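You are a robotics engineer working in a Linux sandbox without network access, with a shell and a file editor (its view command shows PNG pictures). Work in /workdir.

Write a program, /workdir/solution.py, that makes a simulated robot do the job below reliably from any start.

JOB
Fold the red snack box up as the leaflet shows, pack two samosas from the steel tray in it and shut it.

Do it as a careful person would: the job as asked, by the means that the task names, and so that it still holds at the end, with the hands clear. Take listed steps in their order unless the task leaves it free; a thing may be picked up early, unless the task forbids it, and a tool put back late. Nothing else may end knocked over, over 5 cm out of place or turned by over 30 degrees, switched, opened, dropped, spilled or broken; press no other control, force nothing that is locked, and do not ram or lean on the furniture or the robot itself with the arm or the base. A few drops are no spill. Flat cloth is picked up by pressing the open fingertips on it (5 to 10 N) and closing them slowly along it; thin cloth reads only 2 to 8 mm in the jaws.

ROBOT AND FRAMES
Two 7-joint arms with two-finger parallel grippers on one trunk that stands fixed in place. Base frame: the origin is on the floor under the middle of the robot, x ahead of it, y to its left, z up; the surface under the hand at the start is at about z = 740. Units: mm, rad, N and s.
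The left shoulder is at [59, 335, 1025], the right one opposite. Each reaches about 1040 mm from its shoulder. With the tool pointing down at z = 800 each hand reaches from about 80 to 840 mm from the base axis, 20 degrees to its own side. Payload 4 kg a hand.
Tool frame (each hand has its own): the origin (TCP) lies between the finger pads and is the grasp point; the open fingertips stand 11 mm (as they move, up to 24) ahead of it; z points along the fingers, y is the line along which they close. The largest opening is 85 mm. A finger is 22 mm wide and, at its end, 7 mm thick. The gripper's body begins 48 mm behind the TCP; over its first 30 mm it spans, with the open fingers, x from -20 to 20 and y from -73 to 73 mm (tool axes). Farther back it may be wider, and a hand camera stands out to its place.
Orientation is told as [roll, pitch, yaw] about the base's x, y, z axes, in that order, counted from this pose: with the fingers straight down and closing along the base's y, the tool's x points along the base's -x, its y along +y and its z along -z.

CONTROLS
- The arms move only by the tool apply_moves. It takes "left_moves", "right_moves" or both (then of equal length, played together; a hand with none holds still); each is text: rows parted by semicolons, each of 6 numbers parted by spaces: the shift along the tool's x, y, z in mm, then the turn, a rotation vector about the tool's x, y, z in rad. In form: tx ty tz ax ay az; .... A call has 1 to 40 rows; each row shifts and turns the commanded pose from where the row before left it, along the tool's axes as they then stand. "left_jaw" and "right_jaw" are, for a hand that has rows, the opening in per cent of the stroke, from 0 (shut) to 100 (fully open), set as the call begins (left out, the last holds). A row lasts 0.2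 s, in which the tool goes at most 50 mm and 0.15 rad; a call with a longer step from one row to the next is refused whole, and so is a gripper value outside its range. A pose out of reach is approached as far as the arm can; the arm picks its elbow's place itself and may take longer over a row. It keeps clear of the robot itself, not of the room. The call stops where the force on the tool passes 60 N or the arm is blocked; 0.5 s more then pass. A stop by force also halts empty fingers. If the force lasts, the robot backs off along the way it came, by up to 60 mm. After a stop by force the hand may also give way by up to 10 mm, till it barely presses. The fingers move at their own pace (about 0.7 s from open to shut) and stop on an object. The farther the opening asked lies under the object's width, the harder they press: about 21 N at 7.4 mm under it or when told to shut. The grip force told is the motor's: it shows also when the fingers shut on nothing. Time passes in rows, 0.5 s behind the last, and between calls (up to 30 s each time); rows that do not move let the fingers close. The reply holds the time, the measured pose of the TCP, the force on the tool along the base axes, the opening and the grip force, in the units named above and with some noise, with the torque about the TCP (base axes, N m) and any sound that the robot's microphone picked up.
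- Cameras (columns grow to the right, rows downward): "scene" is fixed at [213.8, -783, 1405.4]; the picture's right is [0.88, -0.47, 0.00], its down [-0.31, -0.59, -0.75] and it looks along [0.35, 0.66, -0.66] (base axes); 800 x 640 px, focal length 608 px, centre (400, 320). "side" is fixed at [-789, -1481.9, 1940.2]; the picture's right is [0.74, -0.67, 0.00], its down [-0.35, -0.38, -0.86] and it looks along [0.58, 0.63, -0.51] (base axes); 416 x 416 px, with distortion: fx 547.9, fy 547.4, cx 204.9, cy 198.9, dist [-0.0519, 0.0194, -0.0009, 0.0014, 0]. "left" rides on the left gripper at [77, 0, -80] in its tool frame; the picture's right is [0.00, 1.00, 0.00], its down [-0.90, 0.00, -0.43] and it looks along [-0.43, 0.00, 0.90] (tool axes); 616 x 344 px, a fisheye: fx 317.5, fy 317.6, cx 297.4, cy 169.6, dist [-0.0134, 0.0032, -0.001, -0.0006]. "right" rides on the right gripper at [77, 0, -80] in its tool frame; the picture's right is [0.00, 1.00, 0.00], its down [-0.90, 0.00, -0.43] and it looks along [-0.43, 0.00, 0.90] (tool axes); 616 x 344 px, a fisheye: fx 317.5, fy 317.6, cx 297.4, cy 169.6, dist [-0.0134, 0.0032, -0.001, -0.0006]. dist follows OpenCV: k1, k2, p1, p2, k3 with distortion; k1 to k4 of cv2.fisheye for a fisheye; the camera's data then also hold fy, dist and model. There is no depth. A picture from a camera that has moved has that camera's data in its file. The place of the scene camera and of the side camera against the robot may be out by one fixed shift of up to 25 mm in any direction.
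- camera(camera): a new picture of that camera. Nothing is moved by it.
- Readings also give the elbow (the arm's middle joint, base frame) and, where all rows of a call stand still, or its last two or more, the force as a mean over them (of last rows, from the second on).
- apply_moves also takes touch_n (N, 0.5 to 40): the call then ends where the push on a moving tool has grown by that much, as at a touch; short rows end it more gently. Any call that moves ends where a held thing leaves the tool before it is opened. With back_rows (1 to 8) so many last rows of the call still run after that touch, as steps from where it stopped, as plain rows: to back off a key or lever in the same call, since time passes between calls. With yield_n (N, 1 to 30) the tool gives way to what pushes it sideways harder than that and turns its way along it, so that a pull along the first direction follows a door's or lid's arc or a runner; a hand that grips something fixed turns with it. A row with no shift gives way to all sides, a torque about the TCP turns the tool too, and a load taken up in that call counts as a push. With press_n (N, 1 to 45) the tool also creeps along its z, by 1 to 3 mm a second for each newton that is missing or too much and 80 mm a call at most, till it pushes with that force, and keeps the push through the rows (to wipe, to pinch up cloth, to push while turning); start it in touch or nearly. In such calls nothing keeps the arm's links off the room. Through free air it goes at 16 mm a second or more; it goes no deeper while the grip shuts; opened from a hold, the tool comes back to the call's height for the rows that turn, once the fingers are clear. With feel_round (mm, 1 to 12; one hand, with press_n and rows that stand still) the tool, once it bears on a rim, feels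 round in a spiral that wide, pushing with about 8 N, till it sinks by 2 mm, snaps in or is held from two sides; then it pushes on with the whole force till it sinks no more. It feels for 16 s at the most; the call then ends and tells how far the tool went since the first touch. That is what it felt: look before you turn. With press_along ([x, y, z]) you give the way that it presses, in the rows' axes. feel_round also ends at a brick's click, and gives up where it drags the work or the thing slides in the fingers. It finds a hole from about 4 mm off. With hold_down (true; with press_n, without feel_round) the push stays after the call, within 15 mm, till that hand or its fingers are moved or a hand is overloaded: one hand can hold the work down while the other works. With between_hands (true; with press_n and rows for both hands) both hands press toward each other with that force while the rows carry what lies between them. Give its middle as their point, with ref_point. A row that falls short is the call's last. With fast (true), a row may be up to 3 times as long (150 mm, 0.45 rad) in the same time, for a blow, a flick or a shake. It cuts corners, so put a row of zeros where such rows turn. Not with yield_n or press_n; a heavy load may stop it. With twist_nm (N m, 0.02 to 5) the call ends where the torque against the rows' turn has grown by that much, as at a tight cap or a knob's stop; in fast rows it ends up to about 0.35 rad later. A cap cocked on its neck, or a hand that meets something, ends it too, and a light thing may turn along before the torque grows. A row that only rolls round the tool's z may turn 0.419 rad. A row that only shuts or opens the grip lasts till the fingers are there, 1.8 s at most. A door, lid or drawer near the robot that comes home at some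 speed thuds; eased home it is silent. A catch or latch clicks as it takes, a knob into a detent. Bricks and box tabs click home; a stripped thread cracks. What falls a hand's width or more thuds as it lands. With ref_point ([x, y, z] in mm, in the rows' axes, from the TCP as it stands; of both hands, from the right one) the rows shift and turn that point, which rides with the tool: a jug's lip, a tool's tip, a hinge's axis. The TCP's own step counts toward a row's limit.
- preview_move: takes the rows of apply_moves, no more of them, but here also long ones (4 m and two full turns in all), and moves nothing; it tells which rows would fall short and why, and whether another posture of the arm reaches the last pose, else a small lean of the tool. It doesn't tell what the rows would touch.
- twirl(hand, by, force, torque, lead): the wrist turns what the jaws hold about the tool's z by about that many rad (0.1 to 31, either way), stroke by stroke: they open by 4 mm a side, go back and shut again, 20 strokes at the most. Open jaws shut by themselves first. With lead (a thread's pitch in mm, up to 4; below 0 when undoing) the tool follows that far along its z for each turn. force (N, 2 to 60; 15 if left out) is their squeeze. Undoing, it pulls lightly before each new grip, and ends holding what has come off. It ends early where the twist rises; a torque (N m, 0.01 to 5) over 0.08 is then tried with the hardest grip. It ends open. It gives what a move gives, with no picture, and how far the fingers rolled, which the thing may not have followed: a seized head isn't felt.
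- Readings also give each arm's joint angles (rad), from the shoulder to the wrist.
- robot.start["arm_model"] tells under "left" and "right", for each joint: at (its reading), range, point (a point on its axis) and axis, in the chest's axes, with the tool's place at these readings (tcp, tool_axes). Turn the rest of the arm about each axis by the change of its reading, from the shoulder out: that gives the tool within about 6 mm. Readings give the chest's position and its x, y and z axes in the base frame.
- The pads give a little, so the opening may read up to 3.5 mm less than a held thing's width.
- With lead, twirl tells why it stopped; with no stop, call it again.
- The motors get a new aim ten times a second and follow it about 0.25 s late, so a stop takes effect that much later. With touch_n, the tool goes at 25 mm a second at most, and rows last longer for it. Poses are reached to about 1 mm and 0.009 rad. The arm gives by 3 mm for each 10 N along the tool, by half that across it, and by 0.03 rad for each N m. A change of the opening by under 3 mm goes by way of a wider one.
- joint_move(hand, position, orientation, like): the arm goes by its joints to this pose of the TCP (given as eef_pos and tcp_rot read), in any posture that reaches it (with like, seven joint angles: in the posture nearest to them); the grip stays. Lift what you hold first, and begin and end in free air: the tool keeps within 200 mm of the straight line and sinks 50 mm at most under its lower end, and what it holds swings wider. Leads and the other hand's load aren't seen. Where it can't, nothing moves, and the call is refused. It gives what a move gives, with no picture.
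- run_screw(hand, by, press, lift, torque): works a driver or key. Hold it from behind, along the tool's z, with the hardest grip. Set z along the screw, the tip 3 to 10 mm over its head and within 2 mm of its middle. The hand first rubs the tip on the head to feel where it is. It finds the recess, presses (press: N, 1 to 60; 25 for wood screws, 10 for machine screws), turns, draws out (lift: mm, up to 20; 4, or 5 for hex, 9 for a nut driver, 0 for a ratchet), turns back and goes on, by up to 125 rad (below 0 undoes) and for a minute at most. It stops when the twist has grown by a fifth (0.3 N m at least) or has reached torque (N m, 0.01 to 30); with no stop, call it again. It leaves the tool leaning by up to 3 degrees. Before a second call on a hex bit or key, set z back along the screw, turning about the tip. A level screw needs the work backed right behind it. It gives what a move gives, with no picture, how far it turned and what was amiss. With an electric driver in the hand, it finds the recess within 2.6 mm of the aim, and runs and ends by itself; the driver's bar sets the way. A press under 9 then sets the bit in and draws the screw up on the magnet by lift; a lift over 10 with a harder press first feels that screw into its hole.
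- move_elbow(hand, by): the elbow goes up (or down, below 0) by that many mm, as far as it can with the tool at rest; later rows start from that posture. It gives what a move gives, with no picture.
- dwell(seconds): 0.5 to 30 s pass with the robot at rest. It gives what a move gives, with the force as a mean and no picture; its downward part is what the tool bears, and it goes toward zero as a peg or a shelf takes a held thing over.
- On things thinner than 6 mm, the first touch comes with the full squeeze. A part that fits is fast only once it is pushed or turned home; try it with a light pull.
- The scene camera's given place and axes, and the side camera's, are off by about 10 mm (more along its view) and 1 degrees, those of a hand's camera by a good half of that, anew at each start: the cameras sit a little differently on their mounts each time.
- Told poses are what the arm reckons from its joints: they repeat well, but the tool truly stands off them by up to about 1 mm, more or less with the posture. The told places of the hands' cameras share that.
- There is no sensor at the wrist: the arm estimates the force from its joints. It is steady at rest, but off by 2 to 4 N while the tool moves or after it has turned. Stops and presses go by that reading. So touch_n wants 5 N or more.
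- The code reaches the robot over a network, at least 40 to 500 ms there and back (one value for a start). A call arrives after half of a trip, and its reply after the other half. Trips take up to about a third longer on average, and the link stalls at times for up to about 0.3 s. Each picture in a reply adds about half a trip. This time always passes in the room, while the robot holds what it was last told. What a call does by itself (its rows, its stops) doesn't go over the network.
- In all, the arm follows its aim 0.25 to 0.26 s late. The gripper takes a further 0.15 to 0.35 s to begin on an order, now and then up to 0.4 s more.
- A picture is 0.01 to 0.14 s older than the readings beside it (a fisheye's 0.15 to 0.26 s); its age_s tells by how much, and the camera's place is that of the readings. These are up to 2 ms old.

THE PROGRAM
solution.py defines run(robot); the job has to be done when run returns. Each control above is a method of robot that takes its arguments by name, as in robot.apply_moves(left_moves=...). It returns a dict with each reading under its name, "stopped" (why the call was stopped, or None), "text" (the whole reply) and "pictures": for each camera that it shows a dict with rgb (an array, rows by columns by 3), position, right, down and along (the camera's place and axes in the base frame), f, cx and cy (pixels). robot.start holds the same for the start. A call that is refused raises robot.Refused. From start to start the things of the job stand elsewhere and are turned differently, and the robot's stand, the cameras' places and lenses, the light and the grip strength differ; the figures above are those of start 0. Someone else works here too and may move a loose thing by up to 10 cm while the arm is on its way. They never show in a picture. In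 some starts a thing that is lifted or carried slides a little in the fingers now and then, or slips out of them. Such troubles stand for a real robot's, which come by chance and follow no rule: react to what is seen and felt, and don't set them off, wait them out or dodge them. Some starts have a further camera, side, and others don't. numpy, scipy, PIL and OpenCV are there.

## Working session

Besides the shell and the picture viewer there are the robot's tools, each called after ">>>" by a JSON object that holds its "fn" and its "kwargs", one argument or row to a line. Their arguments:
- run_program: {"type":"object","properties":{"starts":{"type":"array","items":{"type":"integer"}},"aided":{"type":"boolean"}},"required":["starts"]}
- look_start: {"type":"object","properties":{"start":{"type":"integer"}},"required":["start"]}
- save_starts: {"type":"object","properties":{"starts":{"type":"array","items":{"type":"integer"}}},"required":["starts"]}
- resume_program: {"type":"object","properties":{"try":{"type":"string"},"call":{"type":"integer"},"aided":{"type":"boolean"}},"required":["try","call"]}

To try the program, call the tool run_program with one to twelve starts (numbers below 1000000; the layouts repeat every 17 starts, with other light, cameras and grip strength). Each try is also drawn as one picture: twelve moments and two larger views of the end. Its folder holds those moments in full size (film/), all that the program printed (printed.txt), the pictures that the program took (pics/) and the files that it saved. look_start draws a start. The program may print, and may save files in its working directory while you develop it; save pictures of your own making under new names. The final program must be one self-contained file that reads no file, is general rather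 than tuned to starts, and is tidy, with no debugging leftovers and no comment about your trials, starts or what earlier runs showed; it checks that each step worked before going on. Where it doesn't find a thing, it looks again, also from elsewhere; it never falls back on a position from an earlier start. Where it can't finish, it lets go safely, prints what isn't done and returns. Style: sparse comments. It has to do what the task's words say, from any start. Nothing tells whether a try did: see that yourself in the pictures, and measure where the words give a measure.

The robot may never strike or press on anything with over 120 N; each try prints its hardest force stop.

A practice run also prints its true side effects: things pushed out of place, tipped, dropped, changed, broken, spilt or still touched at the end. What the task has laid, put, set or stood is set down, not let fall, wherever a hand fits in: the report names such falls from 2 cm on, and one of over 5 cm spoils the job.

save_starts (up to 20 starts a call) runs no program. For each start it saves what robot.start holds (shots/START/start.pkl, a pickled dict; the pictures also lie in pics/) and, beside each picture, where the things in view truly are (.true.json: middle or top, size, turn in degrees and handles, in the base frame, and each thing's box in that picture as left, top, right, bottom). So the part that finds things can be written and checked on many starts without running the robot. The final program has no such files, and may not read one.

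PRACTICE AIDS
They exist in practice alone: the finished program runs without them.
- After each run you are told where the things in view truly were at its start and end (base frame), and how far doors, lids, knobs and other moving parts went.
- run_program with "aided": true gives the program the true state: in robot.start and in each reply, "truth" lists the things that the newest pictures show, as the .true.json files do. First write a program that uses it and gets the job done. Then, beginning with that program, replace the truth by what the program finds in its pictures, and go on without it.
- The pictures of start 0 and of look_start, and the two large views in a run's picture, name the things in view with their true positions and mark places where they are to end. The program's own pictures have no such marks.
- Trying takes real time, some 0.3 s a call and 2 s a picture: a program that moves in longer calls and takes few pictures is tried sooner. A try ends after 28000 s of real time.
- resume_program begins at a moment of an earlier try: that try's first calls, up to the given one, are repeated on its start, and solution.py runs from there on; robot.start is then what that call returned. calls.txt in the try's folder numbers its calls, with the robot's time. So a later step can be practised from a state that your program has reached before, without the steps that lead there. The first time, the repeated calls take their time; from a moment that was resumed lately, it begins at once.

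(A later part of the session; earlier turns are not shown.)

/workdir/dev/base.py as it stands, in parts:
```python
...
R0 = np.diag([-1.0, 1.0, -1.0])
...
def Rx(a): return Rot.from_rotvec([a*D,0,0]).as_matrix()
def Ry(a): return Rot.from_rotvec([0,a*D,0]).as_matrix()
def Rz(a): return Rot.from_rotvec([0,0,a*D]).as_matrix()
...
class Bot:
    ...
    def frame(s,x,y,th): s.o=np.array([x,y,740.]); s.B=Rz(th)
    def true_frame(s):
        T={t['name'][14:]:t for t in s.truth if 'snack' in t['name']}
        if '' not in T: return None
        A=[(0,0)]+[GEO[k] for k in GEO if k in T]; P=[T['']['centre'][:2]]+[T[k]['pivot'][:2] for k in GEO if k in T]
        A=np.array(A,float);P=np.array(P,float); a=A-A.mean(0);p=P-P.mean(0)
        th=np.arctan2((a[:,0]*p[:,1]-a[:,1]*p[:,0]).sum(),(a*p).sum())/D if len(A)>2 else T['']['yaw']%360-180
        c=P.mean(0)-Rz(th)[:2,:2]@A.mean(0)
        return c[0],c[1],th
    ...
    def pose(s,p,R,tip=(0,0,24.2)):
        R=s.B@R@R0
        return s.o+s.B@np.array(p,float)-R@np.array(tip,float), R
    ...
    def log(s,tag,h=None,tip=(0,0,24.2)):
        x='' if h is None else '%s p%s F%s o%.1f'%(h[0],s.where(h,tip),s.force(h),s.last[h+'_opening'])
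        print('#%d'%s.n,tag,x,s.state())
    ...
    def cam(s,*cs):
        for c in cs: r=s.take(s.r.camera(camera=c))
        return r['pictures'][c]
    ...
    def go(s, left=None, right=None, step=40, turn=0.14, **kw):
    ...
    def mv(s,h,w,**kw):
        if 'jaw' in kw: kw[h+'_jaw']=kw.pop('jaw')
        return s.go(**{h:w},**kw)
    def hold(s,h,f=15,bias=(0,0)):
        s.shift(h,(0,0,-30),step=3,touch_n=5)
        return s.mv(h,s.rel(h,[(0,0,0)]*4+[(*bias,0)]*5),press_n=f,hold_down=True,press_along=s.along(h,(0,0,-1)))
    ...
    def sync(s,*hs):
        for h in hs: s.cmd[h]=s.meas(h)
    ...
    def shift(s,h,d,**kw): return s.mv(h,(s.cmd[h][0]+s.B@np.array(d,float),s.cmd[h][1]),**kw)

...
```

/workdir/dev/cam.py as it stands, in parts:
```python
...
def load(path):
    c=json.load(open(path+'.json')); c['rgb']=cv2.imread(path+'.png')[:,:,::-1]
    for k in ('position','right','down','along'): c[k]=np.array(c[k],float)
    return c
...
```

```bash
cd /workdir
cat > dev/t2.py <<'EOF'
SIDE=96.5; WALL=49.; 
def pad(s): return (0,42.5*s,11)
def arc(a,r=WALL): return np.array([r*(1-np.cos(a*D)),r*np.sin(a*D)])
def fold_side(b,s):
    # s=-1 near, +1 far
    RL=Rx(-30)@Rz(180 if 0 else 0)
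    RL=Rx(-30)@Rz(-90)
    R=Ry(3*s)@Rz(90); tip=pad(-s)
    b.go(left=b.pose((-40*s,35,90),RL),right=b.pose((150*s,10,90),R,tip),left_jaw=0,right_jaw=100); b.sync(L,Rr)
    b.go(left=b.pose((-40*s,35,15),RL),right=b.pose((150*s,10,8),R,tip))
    b.hold(L,38,(12*s if s<0 else 4,5)); b.log('hold',L)
    b.sync(Rr)
    b.go(right=[b.pose((150*s,10,-1.5),R,tip),b.pose((132.5*s,10,-1.5),R,tip)],step=5); b.log('press',Rr,tip)
    b.go(right=[b.pose(((132.5-arc(a)[0])*s,10,arc(a)[1]),R,tip) for a in range(4,41,4)]); b.log('lift',Rr,tip)
    b.go(right=[b.pose((150*s,10,25),R,tip),b.pose((152*s,-30,3),R,tip)],step=10); b.log('off',Rr,tip)
    path=[b.pose(((145.5-5-arc(a)[0])*s,-30,max(3,arc(a)[1]-11)),R,tip) for a in range(15,76,6)]
    b.go(right=path); b.log('75',Rr,tip)
    def at(a,r=39): return b.pose(((SIDE+r*np.cos(a*D)+(1.5-2)*np.sin(a*D))*s,-30,1.5+r*np.sin(a*D)-(1.5-2)*np.cos(a*D)),R,tip)
    b.go(right=[at(a) for a in (82,90,98,106,113,120,125)]); b.log('over',Rr,tip)
    b.go(right=[at(a) for a in (115,100,85,75)]); b.log('off',Rr,tip)
    b.shift(Rr,(0,0,60)); b.shift(L,(0,0,100)); b.sync(L,Rr)

def fold_ear(b,h,s,e,R,over=125):
    Rt=R@R0
    def at(g,z=22,r=40,gap=0):
        d=np.array([-s*np.sin(g*D),e*np.cos(g*D),0]); n=np.array([s*np.cos(g*D),e*np.sin(g*D),0])
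        rho=11*abs(n@Rt[:,0])+7*abs(n@Rt[:,1])
        return b.pose(np.array([SIDE*s,88.3*e,z])+r*d+(1.5+rho+gap)*n,R)
    b.mv(h,[at(0,100,gap=10)],jaw=0); b.sync(h)
    b.mv(h,[at(0,gap=10)]+[at(g) for g in np.linspace(0,over,11)],step=15); b.log('ear',h)
    b.mv(h,[at(g) for g in (110,95,80)]+[at(80,100)],step=20); b.log('  off')

def main(robot):
    b=Bot(robot); b.frame(411.4,-45.6,1.8)
    b.cam('scene')
    fold_side(b,-1); b.frame(*b.true_frame())
    fold_side(b,1); b.frame(*b.true_frame())
    RL=Rx(-30)
    b.go(left=b.pose((0,30,100),RL),right=b.pose((110,-130,100),Rz(90))); b.sync(L)
    b.go(left=b.pose((0,30,12),RL)); b.hold(L,25)
    fold_ear(b,Rr,1,-1,Rz(90)); fold_ear(b,Rr,-1,-1,Rz(90))
    b.shift(L,(0,0,100)); b.sync(L); b.frame(*b.true_frame())
    RR=Rx(30)
    b.go(left=b.pose((0,140,100),Rz(-90)),right=b.pose((0,-30,100),RR)); b.sync(Rr)
    b.go(right=b.pose((0,-30,12),RR)); b.hold(Rr,30)
    fold_ear(b,L,1,1,Rz(-90)); fold_ear(b,L,-1,1,Rz(-90))
    b.cam('scene','left'); b.log('end')
EOF
cat dev/base.py dev/t2.py > solution.py
```

```text
(no output)
```

>>> {"fn": "run_program", "kwargs": {
  "starts": [14],
  "aided": true
}}

```text
start 14: the program ran to its end; ended at 84 s after 48 calls; force stops 0; side effects: snack box is still touched; picture: runs/016_start14/film.png
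truly, at the start (base frame, mm): red snack box middle [411.0, -46.0, 741.0], turned -178.0 degrees; samosa middle [455.0, 287.0, 753.0], turned -8.0 degrees; red snack box inside top [411.0, -48.0, 743.0], turned -178.0 degrees; samosa middle [484.0, 365.0, 753.0], turned 152.0 degrees; steel tray middle [471.0, 327.0, 745.0], turned -20.0 degrees; red snack box left back ear middle [536.0, -157.0, 741.0], turned to 0.0 degrees (shut 90.0, open 0.0); red baby t-shirt middle [723.0, 417.0, 760.0], its own corners (two of the hem, then the upper outer ends) [[679.0, 438.0, 741.0], [711.0, 435.0, 742.0], [661.0, 448.0, 743.0], [754.0, 363.0, 741.0]], the middle of its top edge [730.0, 486.0, 742.0], 28% lying open; red snack box left side middle [533.0, -42.0, 741.0], turned to 0.0 degrees (shut 90.0, open 0.0); leaflet middle [742.0, -67.0, 873.0], turned -87.0 degrees; red snack box back wall middle [415.0, -162.0, 741.0], turned to -0.0 degrees (shut 90.0, open 0.0); red snack box left lid wing middle [530.0, -273.0, 741.0], turned to 0.0 degrees (shut 90.0, open 0.0); red snack box lid middle [419.0, -273.0, 741.0], turned to 0.0 degrees (shut 90.0, open 0.0); red snack box left front ear middle [528.0, 76.0, 741.0], turned to -0.0 degrees (shut 90.0, open 0.0); red snack box right back ear middle [294.0, -165.0, 741.0], turned to 0.0 degrees (shut 90.0, open 0.0); red snack box front wall middle [408.0, 70.0, 741.0], turned to -0.0 degrees (shut 90.0, open 0.0); red snack box inner wall middle [406.0, 126.0, 741.0], turned to 0.0 degrees (shut 90.0, open 0.0)
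truly, at the end (base frame, mm): red snack box middle [409.0, -44.0, 741.0], turned -178.0 degrees; samosa middle [455.0, 287.0, 753.0], turned -8.0 degrees; red snack box inside top [410.0, -45.0, 743.0], turned -178.0 degrees; samosa middle [484.0, 365.0, 753.0], turned 152.0 degrees; red snack box back wall middle [414.0, -160.0, 741.0], turned to 0.1 degrees (shut 90.0, open 0.0); red snack box right front ear middle [291.0, 69.0, 759.0], turned to -1.3 degrees (shut 90.0, open 0.0); red snack box right side middle [296.0, -48.0, 759.0], turned to 46.6 degrees (shut 90.0, open 0.0); red snack box left side middle [531.0, -39.0, 742.0], turned to 0.1 degrees (shut 90.0, open 0.0); red snack box right back ear middle [300.0, -164.0, 759.0], turned to -1.3 degrees (shut 90.0, open 0.0); red snack box front wall middle [405.0, 72.0, 742.0], turned to 0.0 degrees (shut 90.0, open 0.0); red snack box wall top middle [404.0, 100.0, 742.0], turned to -0.0 degrees (shut 90.0, open 0.0); red snack box left back ear middle [535.0, -155.0, 742.0], turned to 0.1 degrees (shut 90.0, open 0.0); red snack box inner wall middle [403.0, 128.0, 742.0], turned to -0.0 degrees (shut 90.0, open 0.0); red snack box lid middle [418.0, -271.0, 742.0], turned to -0.1 degrees (shut 90.0, open 0.0); red snack box left front ear middle [526.0, 78.0, 742.0], turned to 0.0 degrees (shut 90.0, open 0.0); red snack box right lid wing middle [307.0, -278.0, 742.0], turned to 0.0 degrees (shut 90.0, open 0.0)
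truly, parts that move: red snack box left back ear turns from 90 (shut) to 0 (open) degrees: 0 at the start, 0 to 0.1 on the way, 0.1 at the end; red snack box left side turns from 90 (shut) to 0 (open) degrees: 0 at the start, 0 to 0.1 on the way, 0.1 at the end; red snack box back wall turns from 90 (shut) to 0 (open) degrees: -0 at the start, -0 to 0.1 on the way, 0.1 at the end; red snack box left lid wing turns from 90 (shut) to 0 (open) degrees: 0 at the start, 0 to 0.1 on the way, 0.1 at the end; red snack box lid turns from 90 (shut) to 0 (open) degrees: 0 at the start, -0.2 to 0 on the way, -0.1 at the end; red snack box left front ear turns from 90 (shut) to 0 (open) degrees: -0 at the start, -0 to -0 on the way, 0 at the end; red snack box right back ear turns from 90 (shut) to 0 (open) degrees: 0 at the start, -1.4 to 0 on the way, -1.3 at the end; red snack box front wall turns from 90 (shut) to 0 (open) degrees: -0 at the start, -0 to 0.1 on the way, 0 at the end
0 0.0 z0 t0
   >> right hand out of reach, approached as far as the arm can: row 1 (row 1: joint 6, 7 at its end (1 is at the shoulder); short by 34.0 mm and 0.017 rad)
#19 lift r p[81.6 -8.8 92.3] F[-3.9  2.1  2.7] o85.0 Sn=60.8 | box 0.0 0.0 0.0 z0 t0
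   >> right hand out of reach, approached as far as the arm can: row 1 (row 1: joint 6, 7 at its end (1 is at the shoulder); short by 9.0 mm and 0.0 rad)
#20 off r p[82.6 -9.8 91.9] F[-3.3  1.   1.9] o85.0 Sn=60.8 | box 0.0 0.0 0.0 z0 t0
   >> right hand out of reach, approached as far as the arm can: row 1 (row 1: joint 6, 7 at its end (1 is at the shoulder); short by 34.0 mm and 0.017 rad)
#21 75 r p[ 83.  -10.9  90.4] F[-2.7  1.7  3.3] o85.0 Sn=60.8 | box 0.0 0.0 0.0 z0 t0
   >> right hand out of reach, approached as far as the arm can: row 1 (row 1: joint 6, 7 at its end (1 is at the shoulder); short by 25.0 mm and 0.017 rad)
#22 over r p[ 83.6 -12.9  88.2] F[-2.4  2.6  2.2] o85.0 Sn=60.8 | box 0.0 0.0 0.0 z0 t0
   >> right hand out of reach, approached as far as the arm can: row 1 (row 1: joint 6, 7 at its end (1 is at the shoulder); short by 20.0 mm and 0.017 rad)
#23 off r p[ 83.2 -17.1  82. ] F[-1.3  2.1  2. ] o85.0 Sn=60.8 | box 0.0 0.0 0.0 z0 t0
   >> right hand out of reach, approached as far as the arm can: row 1 (row 1: joint 6, 7 at its end (1 is at the shoulder); short by 6.0 mm and 0.0 rad)
   >> right hand out of reach, approached as far as the arm can: row 1 (row 1: joint 6, 7 at its end (1 is at the shoulder); short by 28.0 mm and 0.017 rad)
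   >> right hand out of reach, approached as far as the arm can: row 1 (row 1: joint 6, 7 at its end (1 is at the shoulder); short by 8.0 mm and 0.017 rad)
#31 ear r p[ 45.1 -31.1 123.2] F[-1.4  2.6  1.8] o0.0 Sn=60.8 | box 0.4 -0.8 -0.1 z0 t0
   >> right hand out of reach, approached as far as the arm can: row 2 (row 2: joint 6, 7 at its end (1 is at the shoulder); short by 10.0 mm and 0.017 rad)
#32   off  Sn=60.8 | box 0.4 -0.8 -0.1 z0 t0
#34 ear r p[-56.  -77.2  22. ] F[-0.8 -0.8 -0.6] o0.0 Sn=46.6 Ebn=-1.4 | box 0.4 -0.8 -0.1 z0 t0
#35   off  Sn=46.6 Ebn=-1.3 | box 0.6 -0.8 -0.1 z0 t0
#42 ear l p[55.2 77.2 21.6] F[-0.4  1.5  2.1] o0.0 Sn=46.6 Ebn=-1.3 | box 0.4 0.8 0.1 z0 t0
#43   off  Sn=46.6 Ebn=-1.3 | box 0.4 0.8 0.1 z0 t0
#45 ear l p[-55.1  77.   22.3] F[-0.7  1.1  2. ] o0.0 Sn=46.6 Efn=-1.3 Ebn=-1.3 | box 0.4 0.8 0.1 z0 t0
#46   off  Sn=46.6 Efn=-1.3 Ebn=-1.3 | box 0.4 0.8 0.1 z0 t0
#48 end  Sn=46.6 Efn=-1.3 Ebn=-1.3 | box 0.4 0.8 0.1 z0 t0
```

```bash
cd /workdir; ls; ls dev runs; cat dev/base.py; cat dev/t2.py
```

```text
dev
pics
runs
shots
solution.py
start0
dev:
base.py
cam.py
geo0.py
poses.npy
sheet.py
t1.py
t2.py

runs:
002_start12
003_start12
004_start12
005_start12
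006_start14
007_start14
008_start14
009_start14
010_start14
011_start14
012_start14
013_start14
014_start14
015_start14
016_start14
import numpy as np, cv2, json, pickle, os
from scipy.spatial.transform import Rotation as Rot
np.set_printoptions(precision=1, suppress=True, linewidth=200)
R0 = np.diag([-1.0, 1.0, -1.0])
def rpy2R(r): return Rot.from_euler('xyz', r).as_matrix() @ R0
def R2rpy(R): return Rot.from_matrix(R @ R0).as_euler('xyz')
D = np.pi/180
def Rx(a): return Rot.from_rotvec([a*D,0,0]).as_matrix()
def Ry(a): return Rot.from_rotvec([0,a*D,0]).as_matrix()
def Rz(a): return Rot.from_rotvec([0,0,a*D]).as_matrix()
L,Rr='left','right'
SHORT={'left side':'Sf','right side':'Sn','left front ear':'Eff','right front ear':'Efn','left back ear':'Ebf','right back ear':'Ebn','front wall':'F','wall top':'T','inner wall':'I','back wall':'B','lid':'Lid','left lid wing':'Wf','right lid wing':'Wn','lid flap':'Tk'}
GEO={'back wall':(0,-91.6),'front wall':(0,91.6),'left side':(96.5,0),'right side':(-96.5,0)}
def tipz(opening):
    return float(np.interp(opening,[0,15,30,45,60,75,85],[24.2,24.2,23.4,21.7,18.9,14.7,11]))

class Bot:
    def __init__(s, robot):
        s.r = robot; s.last = robot.start; s.truth=robot.start.get('truth',[])
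        if 'left_eef_pos' not in s.last: s.last=robot.dwell(seconds=0.5)
        s.cmd = {h: s.meas(h) for h in (L,Rr)}
        s.o=np.array([0,0,740.]); s.B=np.eye(3); s.n=0
    def frame(s,x,y,th): s.o=np.array([x,y,740.]); s.B=Rz(th)
    def true_frame(s):
        T={t['name'][14:]:t for t in s.truth if 'snack' in t['name']}
        if '' not in T: return None
        A=[(0,0)]+[GEO[k] for k in GEO if k in T]; P=[T['']['centre'][:2]]+[T[k]['pivot'][:2] for k in GEO if k in T]
        A=np.array(A,float);P=np.array(P,float); a=A-A.mean(0);p=P-P.mean(0)
        th=np.arctan2((a[:,0]*p[:,1]-a[:,1]*p[:,0]).sum(),(a*p).sum())/D if len(A)>2 else T['']['yaw']%360-180
        c=P.mean(0)-Rz(th)[:2,:2]@A.mean(0)
        return c[0],c[1],th
    def state(s):
        T={t['name'][14:]:t for t in s.truth if 'snack' in t['name']}
        f=s.true_frame()
        out=' '.join('%s=%.4g'%(v,T[k]['now']) for k,v in SHORT.items() if k in T and abs(T[k]['now'])>0.5)
        if f:
            q=s.B.T@(np.array([f[0],f[1],740])-s.o)
            out+=' | box %.1f %.1f %.1f z%d t%s'%(q[0],q[1],f[2]-np.arctan2(s.B[1,0],s.B[0,0])/D,T['']['centre'][2]-741,T['']['tilt'])
        return out
    def meas(s, h):
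        return np.array(s.last[h+'_eef_pos'], float), rpy2R(s.last[h+'_tcp_rot'])
    def force(s,h): return s.B.T@np.array(s.last[h+'_contact_force'])
    def pose(s,p,R,tip=(0,0,24.2)):
        R=s.B@R@R0
        return s.o+s.B@np.array(p,float)-R@np.array(tip,float), R
    def where(s,h,tip=(0,0,24.2)):
        p,R=s.meas(h); return s.B.T@(p+R@np.array(tip,float)-s.o)
    def log(s,tag,h=None,tip=(0,0,24.2)):
        x='' if h is None else '%s p%s F%s o%.1f'%(h[0],s.where(h,tip),s.force(h),s.last[h+'_opening'])
        print('#%d'%s.n,tag,x,s.state())
    def take(s,r):
        s.n+=1
        if 'truth' in r: s.truth=r['truth']
        if 'left_eef_pos' in r: s.last=r
        for line in r['text'].split('\n'):
            if not line.startswith(('t:','left_','right_','chest','left joints','right joints','taken','stops so far')): print('   >>',line[:70] if 0 else line[:250]) if 'as much as was asked' not in line else 0
        return r
    def cam(s,*cs):
        for c in cs: r=s.take(s.r.camera(camera=c))
        return r['pictures'][c]
    def dwell(s,t=0.5): return s.take(s.r.dwell(seconds=t))
    def count(s,a,b,step,turn):
        w=Rot.from_matrix(a[1].T@b[1]).as_rotvec()
        return max(1,int(np.ceil(max(np.linalg.norm(b[0]-a[0])/step,np.linalg.norm(w)/turn))))
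    def rows(s, a, b, n):
        (p,R),(q,S)=a,b
        w=Rot.from_matrix(R.T@S).as_rotvec()
        return [(p+(q-p)*k/n, R@Rot.from_rotvec(w*k/n).as_matrix()) for k in range(1,n+1)]
    def text(s, a, path):
        out=[]
        for b in path:
            t=a[1].T@(b[0]-a[0]); w=Rot.from_matrix(a[1].T@b[1]).as_rotvec()
            out.append('%.3f %.3f %.3f %.5f %.5f %.5f'%(*t,*w)); a=b
        return '; '.join(out)
    def go(s, left=None, right=None, step=40, turn=0.14, **kw):
        W={h:(w if isinstance(w,list) else [w]) for h,w in ((L,left),(Rr,right)) if w is not None}
        m=max(len(w) for w in W.values())
        W={h:[s.cmd[h]]+w+[w[-1]]*(m-len(w)) for h,w in W.items()}
        path={h:[] for h in W}
        for i in range(m):
            n=max(s.count(w[i],w[i+1],step,turn) for w in W.values())
            for h,w in W.items(): path[h]+=s.rows(w[i],w[i+1],n)
        N=len(path[h])
        for k in range(0,N,40):
            s.take(s.r.apply_moves(**{h+'_moves':s.text(s.cmd[h],path[h][k:k+40]) for h in W},**kw))
            for h in W: s.cmd[h]=path[h][k:k+40][-1]
            if s.last['stopped'] or 'press_n' in kw or 'out of reach' in s.last['text']:
                for h in W: s.cmd[h]=s.meas(h)
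            if s.last['stopped']: break
        return s.last
    def mv(s,h,w,**kw):
        if 'jaw' in kw: kw[h+'_jaw']=kw.pop('jaw')
        return s.go(**{h:w},**kw)
    def hold(s,h,f=15,bias=(0,0)):
        s.shift(h,(0,0,-30),step=3,touch_n=5)
        return s.mv(h,s.rel(h,[(0,0,0)]*4+[(*bias,0)]*5),press_n=f,hold_down=True,press_along=s.along(h,(0,0,-1)))
    def along(s,h,d): return [float(x) for x in s.cmd[h][1].T@s.B@np.array(d,float)]
    def rel(s,h,ds): return [(s.cmd[h][0]+s.B@np.array(d,float),s.cmd[h][1]) for d in ds]
    def sync(s,*hs):
        for h in hs: s.cmd[h]=s.meas(h)
    def log2(s,tag,tip=(0,0,24.2)):
        print('#%d'%s.n,tag,' '.join('%s%s F%s'%(h[0],s.where(h,tip),s.force(h)) for h in (L,Rr)),s.state())
    def jaw(s,h,j,n=1): return s.mv(h,[s.cmd[h]]*n,jaw=j)
    def shift(s,h,d,**kw): return s.mv(h,(s.cmd[h][0]+s.B@np.array(d,float),s.cmd[h][1]),**kw)

def run(robot):
    try: main(robot)
    finally: pass
SIDE=96.5; WALL=49.; 
def pad(s): return (0,42.5*s,11)
def arc(a,r=WALL): return np.array([r*(1-np.cos(a*D)),r*np.sin(a*D)])
def fold_side(b,s):
    # s=-1 near, +1 far
    RL=Rx(-30)@Rz(180 if 0 else 0)
    RL=Rx(-30)@Rz(-90)
    R=Ry(3*s)@Rz(90); tip=pad(-s)
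    b.go(left=b.pose((-40*s,35,90),RL),right=b.pose((150*s,10,90),R,tip),left_jaw=0,right_jaw=100); b.sync(L,Rr)
    b.go(left=b.pose((-40*s,35,15),RL),right=b.pose((150*s,10,8),R,tip))
    b.hold(L,38,(12*s if s<0 else 4,5)); b.log('hold',L)
    b.sync(Rr)
    b.go(right=[b.pose((150*s,10,-1.5),R,tip),b.pose((132.5*s,10,-1.5),R,tip)],step=5); b.log('press',Rr,tip)
    b.go(right=[b.pose(((132.5-arc(a)[0])*s,10,arc(a)[1]),R,tip) for a in range(4,41,4)]); b.log('lift',Rr,tip)
    b.go(right=[b.pose((150*s,10,25),R,tip),b.pose((152*s,-30,3),R,tip)],step=10); b.log('off',Rr,tip)
    path=[b.pose(((145.5-5-arc(a)[0])*s,-30,max(3,arc(a)[1]-11)),R,tip) for a in range(15,76,6)]
    b.go(right=path); b.log('75',Rr,tip)
    def at(a,r=39): return b.pose(((SIDE+r*np.cos(a*D)+(1.5-2)*np.sin(a*D))*s,-30,1.5+r*np.sin(a*D)-(1.5-2)*np.cos(a*D)),R,tip)
    b.go(right=[at(a) for a in (82,90,98,106,113,120,125)]); b.log('over',Rr,tip)
    b.go(right=[at(a) for a in (115,100,85,75)]); b.log('off',Rr,tip)
    b.shift(Rr,(0,0,60)); b.shift(L,(0,0,100)); b.sync(L,Rr)

def fold_ear(b,h,s,e,R,over=125):
    Rt=R@R0
    def at(g,z=22,r=40,gap=0):
        d=np.array([-s*np.sin(g*D),e*np.cos(g*D),0]); n=np.array([s*np.cos(g*D),e*np.sin(g*D),0])
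        rho=11*abs(n@Rt[:,0])+7*abs(n@Rt[:,1])
        return b.pose(np.array([SIDE*s,88.3*e,z])+r*d+(1.5+rho+gap)*n,R)
    b.mv(h,[at(0,100,gap=10)],jaw=0); b.sync(h)
    b.mv(h,[at(0,gap=10)]+[at(g) for g in np.linspace(0,over,11)],step=15); b.log('ear',h)
    b.mv(h,[at(g) for g in (110,95,80)]+[at(80,100)],step=20); b.log('  off')

def main(robot):
    b=Bot(robot); b.frame(411.4,-45.6,1.8)
    b.cam('scene')
    fold_side(b,-1); b.frame(*b.true_frame())
    fold_side(b,1); b.frame(*b.true_frame())
    RL=Rx(-30)
    b.go(left=b.pose((0,30,100),RL),right=b.pose((110,-130,100),Rz(90))); b.sync(L)
    b.go(left=b.pose((0,30,12),RL)); b.hold(L,25)
    fold_ear(b,Rr,1,-1,Rz(90)); fold_ear(b,Rr,-1,-1,Rz(90))
    b.shift(L,(0,0,100)); b.sync(L); b.frame(*b.true_frame())
    RR=Rx(30)
    b.go(left=b.pose((0,140,100),Rz(-90)),right=b.pose((0,-30,100),RR)); b.sync(Rr)
    b.go(right=b.pose((0,-30,12),RR)); b.hold(Rr,30)
    fold_ear(b,L,1,1,Rz(-90)); fold_ear(b,L,-1,1,Rz(-90))
    b.cam('scene','left'); b.log('end')
```

```bash
cd /workdir; head -c 7000 runs/016_start14/printed.txt
```

```text
#5 hold l p[40.1 34.7  7.4] F[ 6.8 -0.6 37.9] o0.0  | box -0.2 -0.2 0.0 z0 t0
#6 press r p[-144.5   10.3   -0.3] F[-20.3   1.9   6.9] o85.8  | box -0.2 -0.2 0.0 z0 t0
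#7 lift r p[-129.4   10.3   34.6] F[-16.7  -0.8   8.1] o85.8 Sn=45.4 | box 0.4 -0.2 0.0 z0 t0
#8 off r p[-152.1  -29.8    3.6] F[-0.9  2.4  0.6] o85.0 Sn=18.4 | box 0.2 -0.2 0.2 z0 t0
#9 75 r p[-105.9  -30.5   36.5] F[-8.2  1.2  2.6] o85.0 Sn=78.8 | box 0.2 -0.2 0.2 z0 t0
#10 over r p[-75.6 -30.4  34. ] F[-5.6  2.4  4.3] o85.0 Sn=122.4 | box 0.2 -0.2 0.2 z0 t0
#11 off r p[-106.   -30.1   38.9] F[1.2 1.7 1. ] o85.0 Sn=79.1 | box 0.2 -0.2 0.2 z0 t0
   >> right hand out of reach, approached as far as the arm can: row 3 (row 3: joint 6, 7 at its end (1 is at the shoulder); short by 3.0 mm and 0.0 rad)
   >> right hand out of reach, approached as far as the arm can: row 1 (row 1: joint 6, 7 at its end (1 is at the shoulder); short by 36.0 mm and 0.017 rad)
#17 hold l p[-18.8  36.9   7.6] F[-6.5  2.  37.7] o0.0 Sn=60.8 | box 0.0 0.0 0.0 z0 t0
   >> right hand out of reach, approached as far as the arm can: row 1 (row 1: joint 6, 7 at its end (1 is at the shoulder); short by 4.0 mm and 0.0 rad)
#18 press r p[81.3 -8.9 94.2] F[-3.7  2.2  1.9] o85.0 Sn=60.8 | box 0.0 0.0 0.0 z0 t0
   >> right hand out of reach, approached as far as the arm can: row 1 (row 1: joint 6, 7 at its end (1 is at the shoulder); short by 34.0 mm and 0.017 rad)
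#19 lift r p[81.6 -8.8 92.3] F[-3.9  2.1  2.7] o85.0 Sn=60.8 | box 0.0 0.0 0.0 z0 t0
   >> right hand out of reach, approached as far as the arm can: row 1 (row 1: joint 6, 7 at its end (1 is at the shoulder); short by 9.0 mm and 0.0 rad)
#20 off r p[82.6 -9.8 91.9] F[-3.3  1.   1.9] o85.0 Sn=60.8 | box 0.0 0.0 0.0 z0 t0
   >> right hand out of reach, approached as far as the arm can: row 1 (row 1: joint 6, 7 at its end (1 is at the shoulder); short by 34.0 mm and 0.017 rad)
#21 75 r p[ 83.  -10.9  90.4] F[-2.7  1.7  3.3] o85.0 Sn=60.8 | box 0.0 0.0 0.0 z0 t0
   >> right hand out of reach, approached as far as the arm can: row 1 (row 1: joint 6, 7 at its end (1 is at the shoulder); short by 25.0 mm and 0.017 rad)
#22 over r p[ 83.6 -12.9  88.2] F[-2.4  2.6  2.2] o85.0 Sn=60.8 | box 0.0 0.0 0.0 z0 t0
   >> right hand out of reach, approached as far as the arm can: row 1 (row 1: joint 6, 7 at its end (1 is at the shoulder); short by 20.0 mm and 0.017 rad)
#23 off r p[ 83.2 -17.1  82. ] F[-1.3  2.1  2. ] o85.0 Sn=60.8 | box 0.0 0.0 0.0 z0 t0
   >> right hand out of reach, approached as far as the arm can: row 1 (row 1: joint 6, 7 at its end (1 is at the shoulder); short by 6.0 mm and 0.0 rad)
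   >> right hand out of reach, approached as far as the arm can: row 1 (row 1: joint 6, 7 at its end (1 is at the shoulder); short by 28.0 mm and 0.017 rad)
   >> right hand out of reach, approached as far as the arm can: row 1 (row 1: joint 6, 7 at its end (1 is at the shoulder); short by 8.0 mm and 0.017 rad)
#31 ear r p[ 45.1 -31.1 123.2] F[-1.4  2.6  1.8] o0.0 Sn=60.8 | box 0.4 -0.8 -0.1 z0 t0
   >> right hand out of reach, approached as far as the arm can: row 2 (row 2: joint 6, 7 at its end (1 is at the shoulder); short by 10.0 mm and 0.017 rad)
#32   off  Sn=60.8 | box 0.4 -0.8 -0.1 z0 t0
#34 ear r p[-56.  -77.2  22. ] F[-0.8 -0.8 -0.6] o0.0 Sn=46.6 Ebn=-1.4 | box 0.4 -0.8 -0.1 z0 t0
#35   off  Sn=46.6 Ebn=-1.3 | box 0.6 -0.8 -0.1 z0 t0
#42 ear l p[55.2 77.2 21.6] F[-0.4  1.5  2.1] o0.0 Sn=46.6 Ebn=-1.3 | box 0.4 0.8 0.1 z0 t0
#43   off  Sn=46.6 Ebn=-1.3 | box 0.4 0.8 0.1 z0 t0
#45 ear l p[-55.1  77.   22.3] F[-0.7  1.1  2. ] o0.0 Sn=46.6 Efn=-1.3 Ebn=-1.3 | box 0.4 0.8 0.1 z0 t0
#46   off  Sn=46.6 Efn=-1.3 Ebn=-1.3 | box 0.4 0.8 0.1 z0 t0
#48 end  Sn=46.6 Efn=-1.3 Ebn=-1.3 | box 0.4 0.8 0.1 z0 t0
```

```bash
cd /workdir; python3 -c "
import pickle,numpy as np
s=pickle.load(open('shots/14/start.pkl','rb'))
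print(s.keys())
import pprint
pprint.pprint(s['arm_model'],width=200,compact=True)
print(s['text'][:2500])
"
```

```text
dict_keys(['stopped', 'text', 't', 'left_eef_pos', 'left_tcp_rot', 'left_contact_force', 'left_moment', 'left_opening', 'left_grasp_force', 'left_joint angles', 'left_elbow', 'right_eef_pos', 'right_tcp_rot', 'right_contact_force', 'right_moment', 'right_opening', 'right_grasp_force', 'right_joint angles', 'right_elbow', 'chest position', 'chest axes', 'pictures', 'arm_model'])
{'left': {'at': [0.33091, 0.55152, 0.6271, 1.39469, -0.32481, 1.29905, -2.83005],
          'axis': [[0.0, 0.0, -1.0], [0.325, 0.9457, 0.0], [0.4956, -0.1703, 0.8517], [-0.2094, 0.9282, 0.3075], [0.9167, 0.2958, -0.2685], [-0.307, 0.9517, 0.0001], [-0.0002, 0.0, -1.0]],
          'point': [[60.0, 330.0, -128.4], [61.7, 335.1, 0.0], [168.1, 305.3, 179.2], [273.7, 263.5, 356.4], [466.1, 319.3, 298.5], [563.2, 350.4, 270.0], [563.3, 350.3, 102.6]],
          'range': [[-3.05433, 3.05433], [-2.19911, 2.19911], [-3.05433, 3.05433], [0.03491, 2.53073], [-3.05433, 3.05433], [-2.04204, 2.04204], [-3.05433, 3.05433]],
          'slides': [False, False, False, False, False, False, False],
          'tcp': [563.2, 350.3, -39.5],
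          'tool_axes': [[-1.0, -0.0006, 0.0002], [-0.0006, 1.0, 0.0], [-0.0002, 0.0, -1.0]]},
 'right': {'at': [0.03211, 0.57927, -0.65432, 1.28212, 0.3468, 1.39138, 2.4768],
           'axis': [[0.0, 0.0, 1.0], [-0.0321, 0.9995, 0.0], [-0.5471, -0.0176, -0.8369], [-0.5346, 0.7767, 0.3331], [-0.7733, -0.6086, 0.178], [-0.6187, 0.7856, -0.0015], [-0.0012, 0.0009, 1.0]],
           'point': [[60.0, -330.0, -128.4], [60.2, -335.4, 0.0], [175.5, -338.0, 176.1], [287.2, -329.4, 354.3], [444.9, -197.6, 319.3], [526.7, -133.0, 300.4], [526.8, -133.0, 133.0]],
           'range': [[-3.05433, 3.05433], [-2.19911, 2.19911], [-3.05433, 3.05433], [0.03491, 2.53073], [-3.05433, 3.05433], [-2.04204, 2.04204], [-3.05433, 3.05433]],
           'slides': [False, False, False, False, False, False, False],
           'tcp': [527.0, -133.1, -9.1],
           'tool_axes': [[-1.0, -0.0022, -0.0012], [-0.0022, 1.0, -0.0009], [0.0012, -0.0009, -1.0]]}}
t: 0.0
left_eef_pos: [563.0, 350.5, 985.2]
left_tcp_rot: [0.0, 0.0, 0.002]
left_contact_force: [0.0, 0.0, 0.0]
left_moment: [0.0, 0.0, 0.0]
left_opening: 85.0
left_grasp_force: 0.1
left_joint angles: [0.332, 0.552, 0.627, 1.395, -0.325, 1.299, -2.831]
left_elbow: [273.9, 264.0, 1380.9]
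right_eef_pos: [526.9, -133.0, 1015.7]
right_tcp_rot: [-0.002, -0.002, 0.003]
right_contact_force: [0.0, 0.0, 0.0]
right_moment: [0.0, 0.0, 0.0]
right_opening: 85.0
right_grasp_force: 0.1
right_joint angles: [0.031, 0.579, -0.654, 1.283, 0.347, 1.391, 2.477]
right_elbow: [286.9, -329.0, 1378.9]
chest position: [-0.1, 0.2, 1024.8]
chest axes: [[1.0, 0.0004, 0.0], [-0.0004, 1.0, 0.0], [0.0, 0.0, 1.0]]
```

View /workdir/start0/pics/000_scene.png

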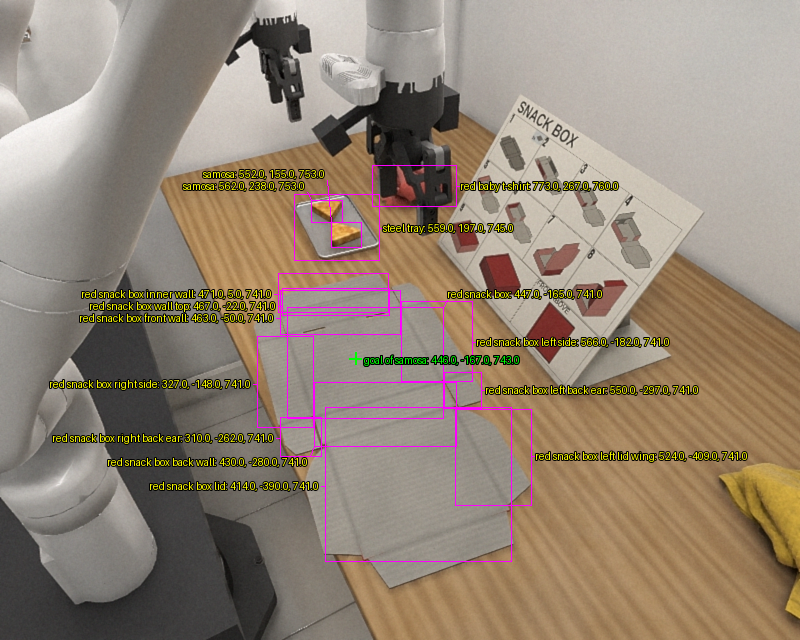

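```bash
cd /workdir; cat dev/t1.py; cat runs/015_start14/printed.txt | cut -c1-200; sed -n 1,30p runs/016_start14/calls.txt | cut -c1-160; python3 -c "
import json
for t in json.load(open('shots/14/pics/000_scene.true.json')): print(t)" | cut -c1-420 | head -8
```

```text
def main(robot):
    b=Bot(robot); b.frame(411.4,-45.6,1.8)
    RL=Rx(-30)@Ry(20)@Rz(-90); I=np.eye(3)
    b.go(left=b.pose((40,40,100),RL),right=b.pose((-165,0,100),I),left_jaw=0,right_jaw=100)
    b.go(left=b.pose((40,40,15),RL))
    b.hold(L,38,(-12,5)); b.log('hold',L)
    R=Ry(-3)@Rz(90); tip=(0,42.5,11)
    b.go(right=b.pose((-150,0,30),R,tip)); b.sync(Rr)
    b.go(right=b.pose((-150,0,6),R,tip))
    b.shift(Rr,(0,0,-20),step=1,touch_n=6)
    b.shift(Rr,(4.5+13,0,0)); b.log('press',Rr,tip)
    arc=lambda a:(49*(1-np.cos(a*D)),0,49*np.sin(a*D))
    b.mv(Rr,b.rel(Rr,[arc(a) for a in range(4,41,4)])); b.log('lift',Rr,tip)
    b.shift(Rr,(-35,0,0)); b.log('off',Rr,tip)
    R=Ry(-25)@Rz(90)
    b.go(right=b.pose((-175,0,30),R),right_jaw=0); b.sync(Rr)
    tip=(0,-7,24.2)
    def at(a,r=40,pre=0):
        return b.pose((-96.5-r*np.cos(a*D)-(1.5-pre)*np.sin(a*D),0,1.5+r*np.sin(a*D)-(1.5-pre)*np.cos(a*D)),R,tip)
    b.go(right=b.pose((-160,0,8),R,tip))
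    a0=12
    for a in (60,90,105,120,135,150):
        b.mv(Rr,[at(k,pre=2) for k in list(range(a0,a,8))+[a]]); b.log('push %d'%a,Rr,tip)
        a0=a-45
        b.mv(Rr,[at(k) for k in range(a,a0,-8)]); b.log('   off')
    b.dwell(10); b.log('10s',Rr)
    b.dwell(30); b.log('40s',Rr)
    b.cam('scene')
#4 hold l p[39.9 39.9  7.9] F[ 6.6 -1.9 39.4] o0.0  | box 0.2 -0.2 0.2 z0 t0
#8 press r p[-144.8    0.3   -0. ] F[-20.6  -2.5   2.7] o85.8  | box -0.2 -0.2 0.0 z0 t0
#9 lift r p[-130.7    0.1   33.2] F[-17.9  -3.3   5.3] o85.8 Sn=43 | box 0.2 -0.0 0.3 z0 t0
#10 off r p[-156.7    0.1   30.7] F[-1.2  0.9 -0.8] o85.0 Sn=16.6 | box 0.2 -0.0 0.3 z0 t0
#13 push 60 r p[-119.4   -0.    37.4] F[-11.1  -1.8   1.2] o0.0 Sn=58.6 | box 0.2 -0.0 0.3 z0 t0
#14    off  Sn=22.1 | box 0.2 -0.0 0.3 z0 t0
#15 push 90 r p[-97.6   0.2  44.7] F[-9.1 -2.6  6.1] o0.0 Sn=87.5 | box 0.2 -0.0 0.3 z0 t0
#16    off  Sn=52.3 | box 0.2 -0.0 0.3 z0 t0
#17 push 105 r p[-86.7   0.6  42.8] F[-6.4 -0.6  6.3] o0.0 Sn=102.5 | box 0.2 -0.0 0.3 z0 t0
#18    off  Sn=67.8 | box 0.2 -0.0 0.3 z0 t0
#19 push 120 r p[-77.2  -0.   37.7] F[-6.4 -1.   1.9] o0.0 Sn=117.2 | box 0.2 -0.0 0.3 z0 t0
#20    off  Sn=82.5 | box 0.2 -0.0 0.3 z0 t0
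#21 push 135 r p[-68.1   0.1  30.5] F[-4.8  2.   2.5] o0.0 Sn=133.9 | box 0.2 -0.0 0.3 z0 t0
#22    off  Sn=95.4 | box 0.2 -0.0 0.3 z0 t0
#23 push 150 r p[-63.9  -0.1  26.1] F[-9.  -2.1 11.9] o0.0 Sn=142.4 Efn=-14.5 Ebn=-14.4 | box 0.2 -0.0 0.3 z0 t0
#24    off  Sn=107 Efn=-4.7 Ebn=-4.6 | box 0.2 -0.0 0.3 z0 t0
#25 10s r p[-91.3  -0.7  36.9] F[-2.9 -2.3 -3.3] o0.0 Sn=107.1 Efn=-4.6 Ebn=-4.6 | box 0.0 0.0 0.3 z0 t0
#26 40s r p[-91.4  -0.6  36.9] F[-2.4 -1.1 -3.7] o0.0 Sn=107.4 Efn=-4.6 Ebn=-4.6 | box 0.0 0.0 0.3 z0 t0
1 0.1 s camera
2 3.1 s apply_moves
3 4.4 s apply_moves
4 5.9 s apply_moves
5 8.3 s apply_moves
6 10.1 s apply_moves
7 12.6 s apply_moves
8 14.8 s apply_moves
9 17.6 s apply_moves
10 19.6 s apply_moves
11 20.9 s apply_moves
12 21.9 s apply_moves
13 23.1 s apply_moves
14 25.0 s apply_moves
15 25.8 s apply_moves
16 28.3 s apply_moves
17 30.7 s apply_moves
18 31.5 s apply_moves
19 32.2 s apply_moves
20 33.2 s apply_moves
21 34.0 s apply_moves
22 34.7 s apply_moves
23 35.5 s apply_moves
24 37.2 s apply_moves
25 38.4 s apply_moves
26 39.9 s apply_moves
27 42.7 s apply_moves
28 44.2 s apply_moves
29 46.6 s apply_moves
30 47.9 s apply_moves
time_s
things
```

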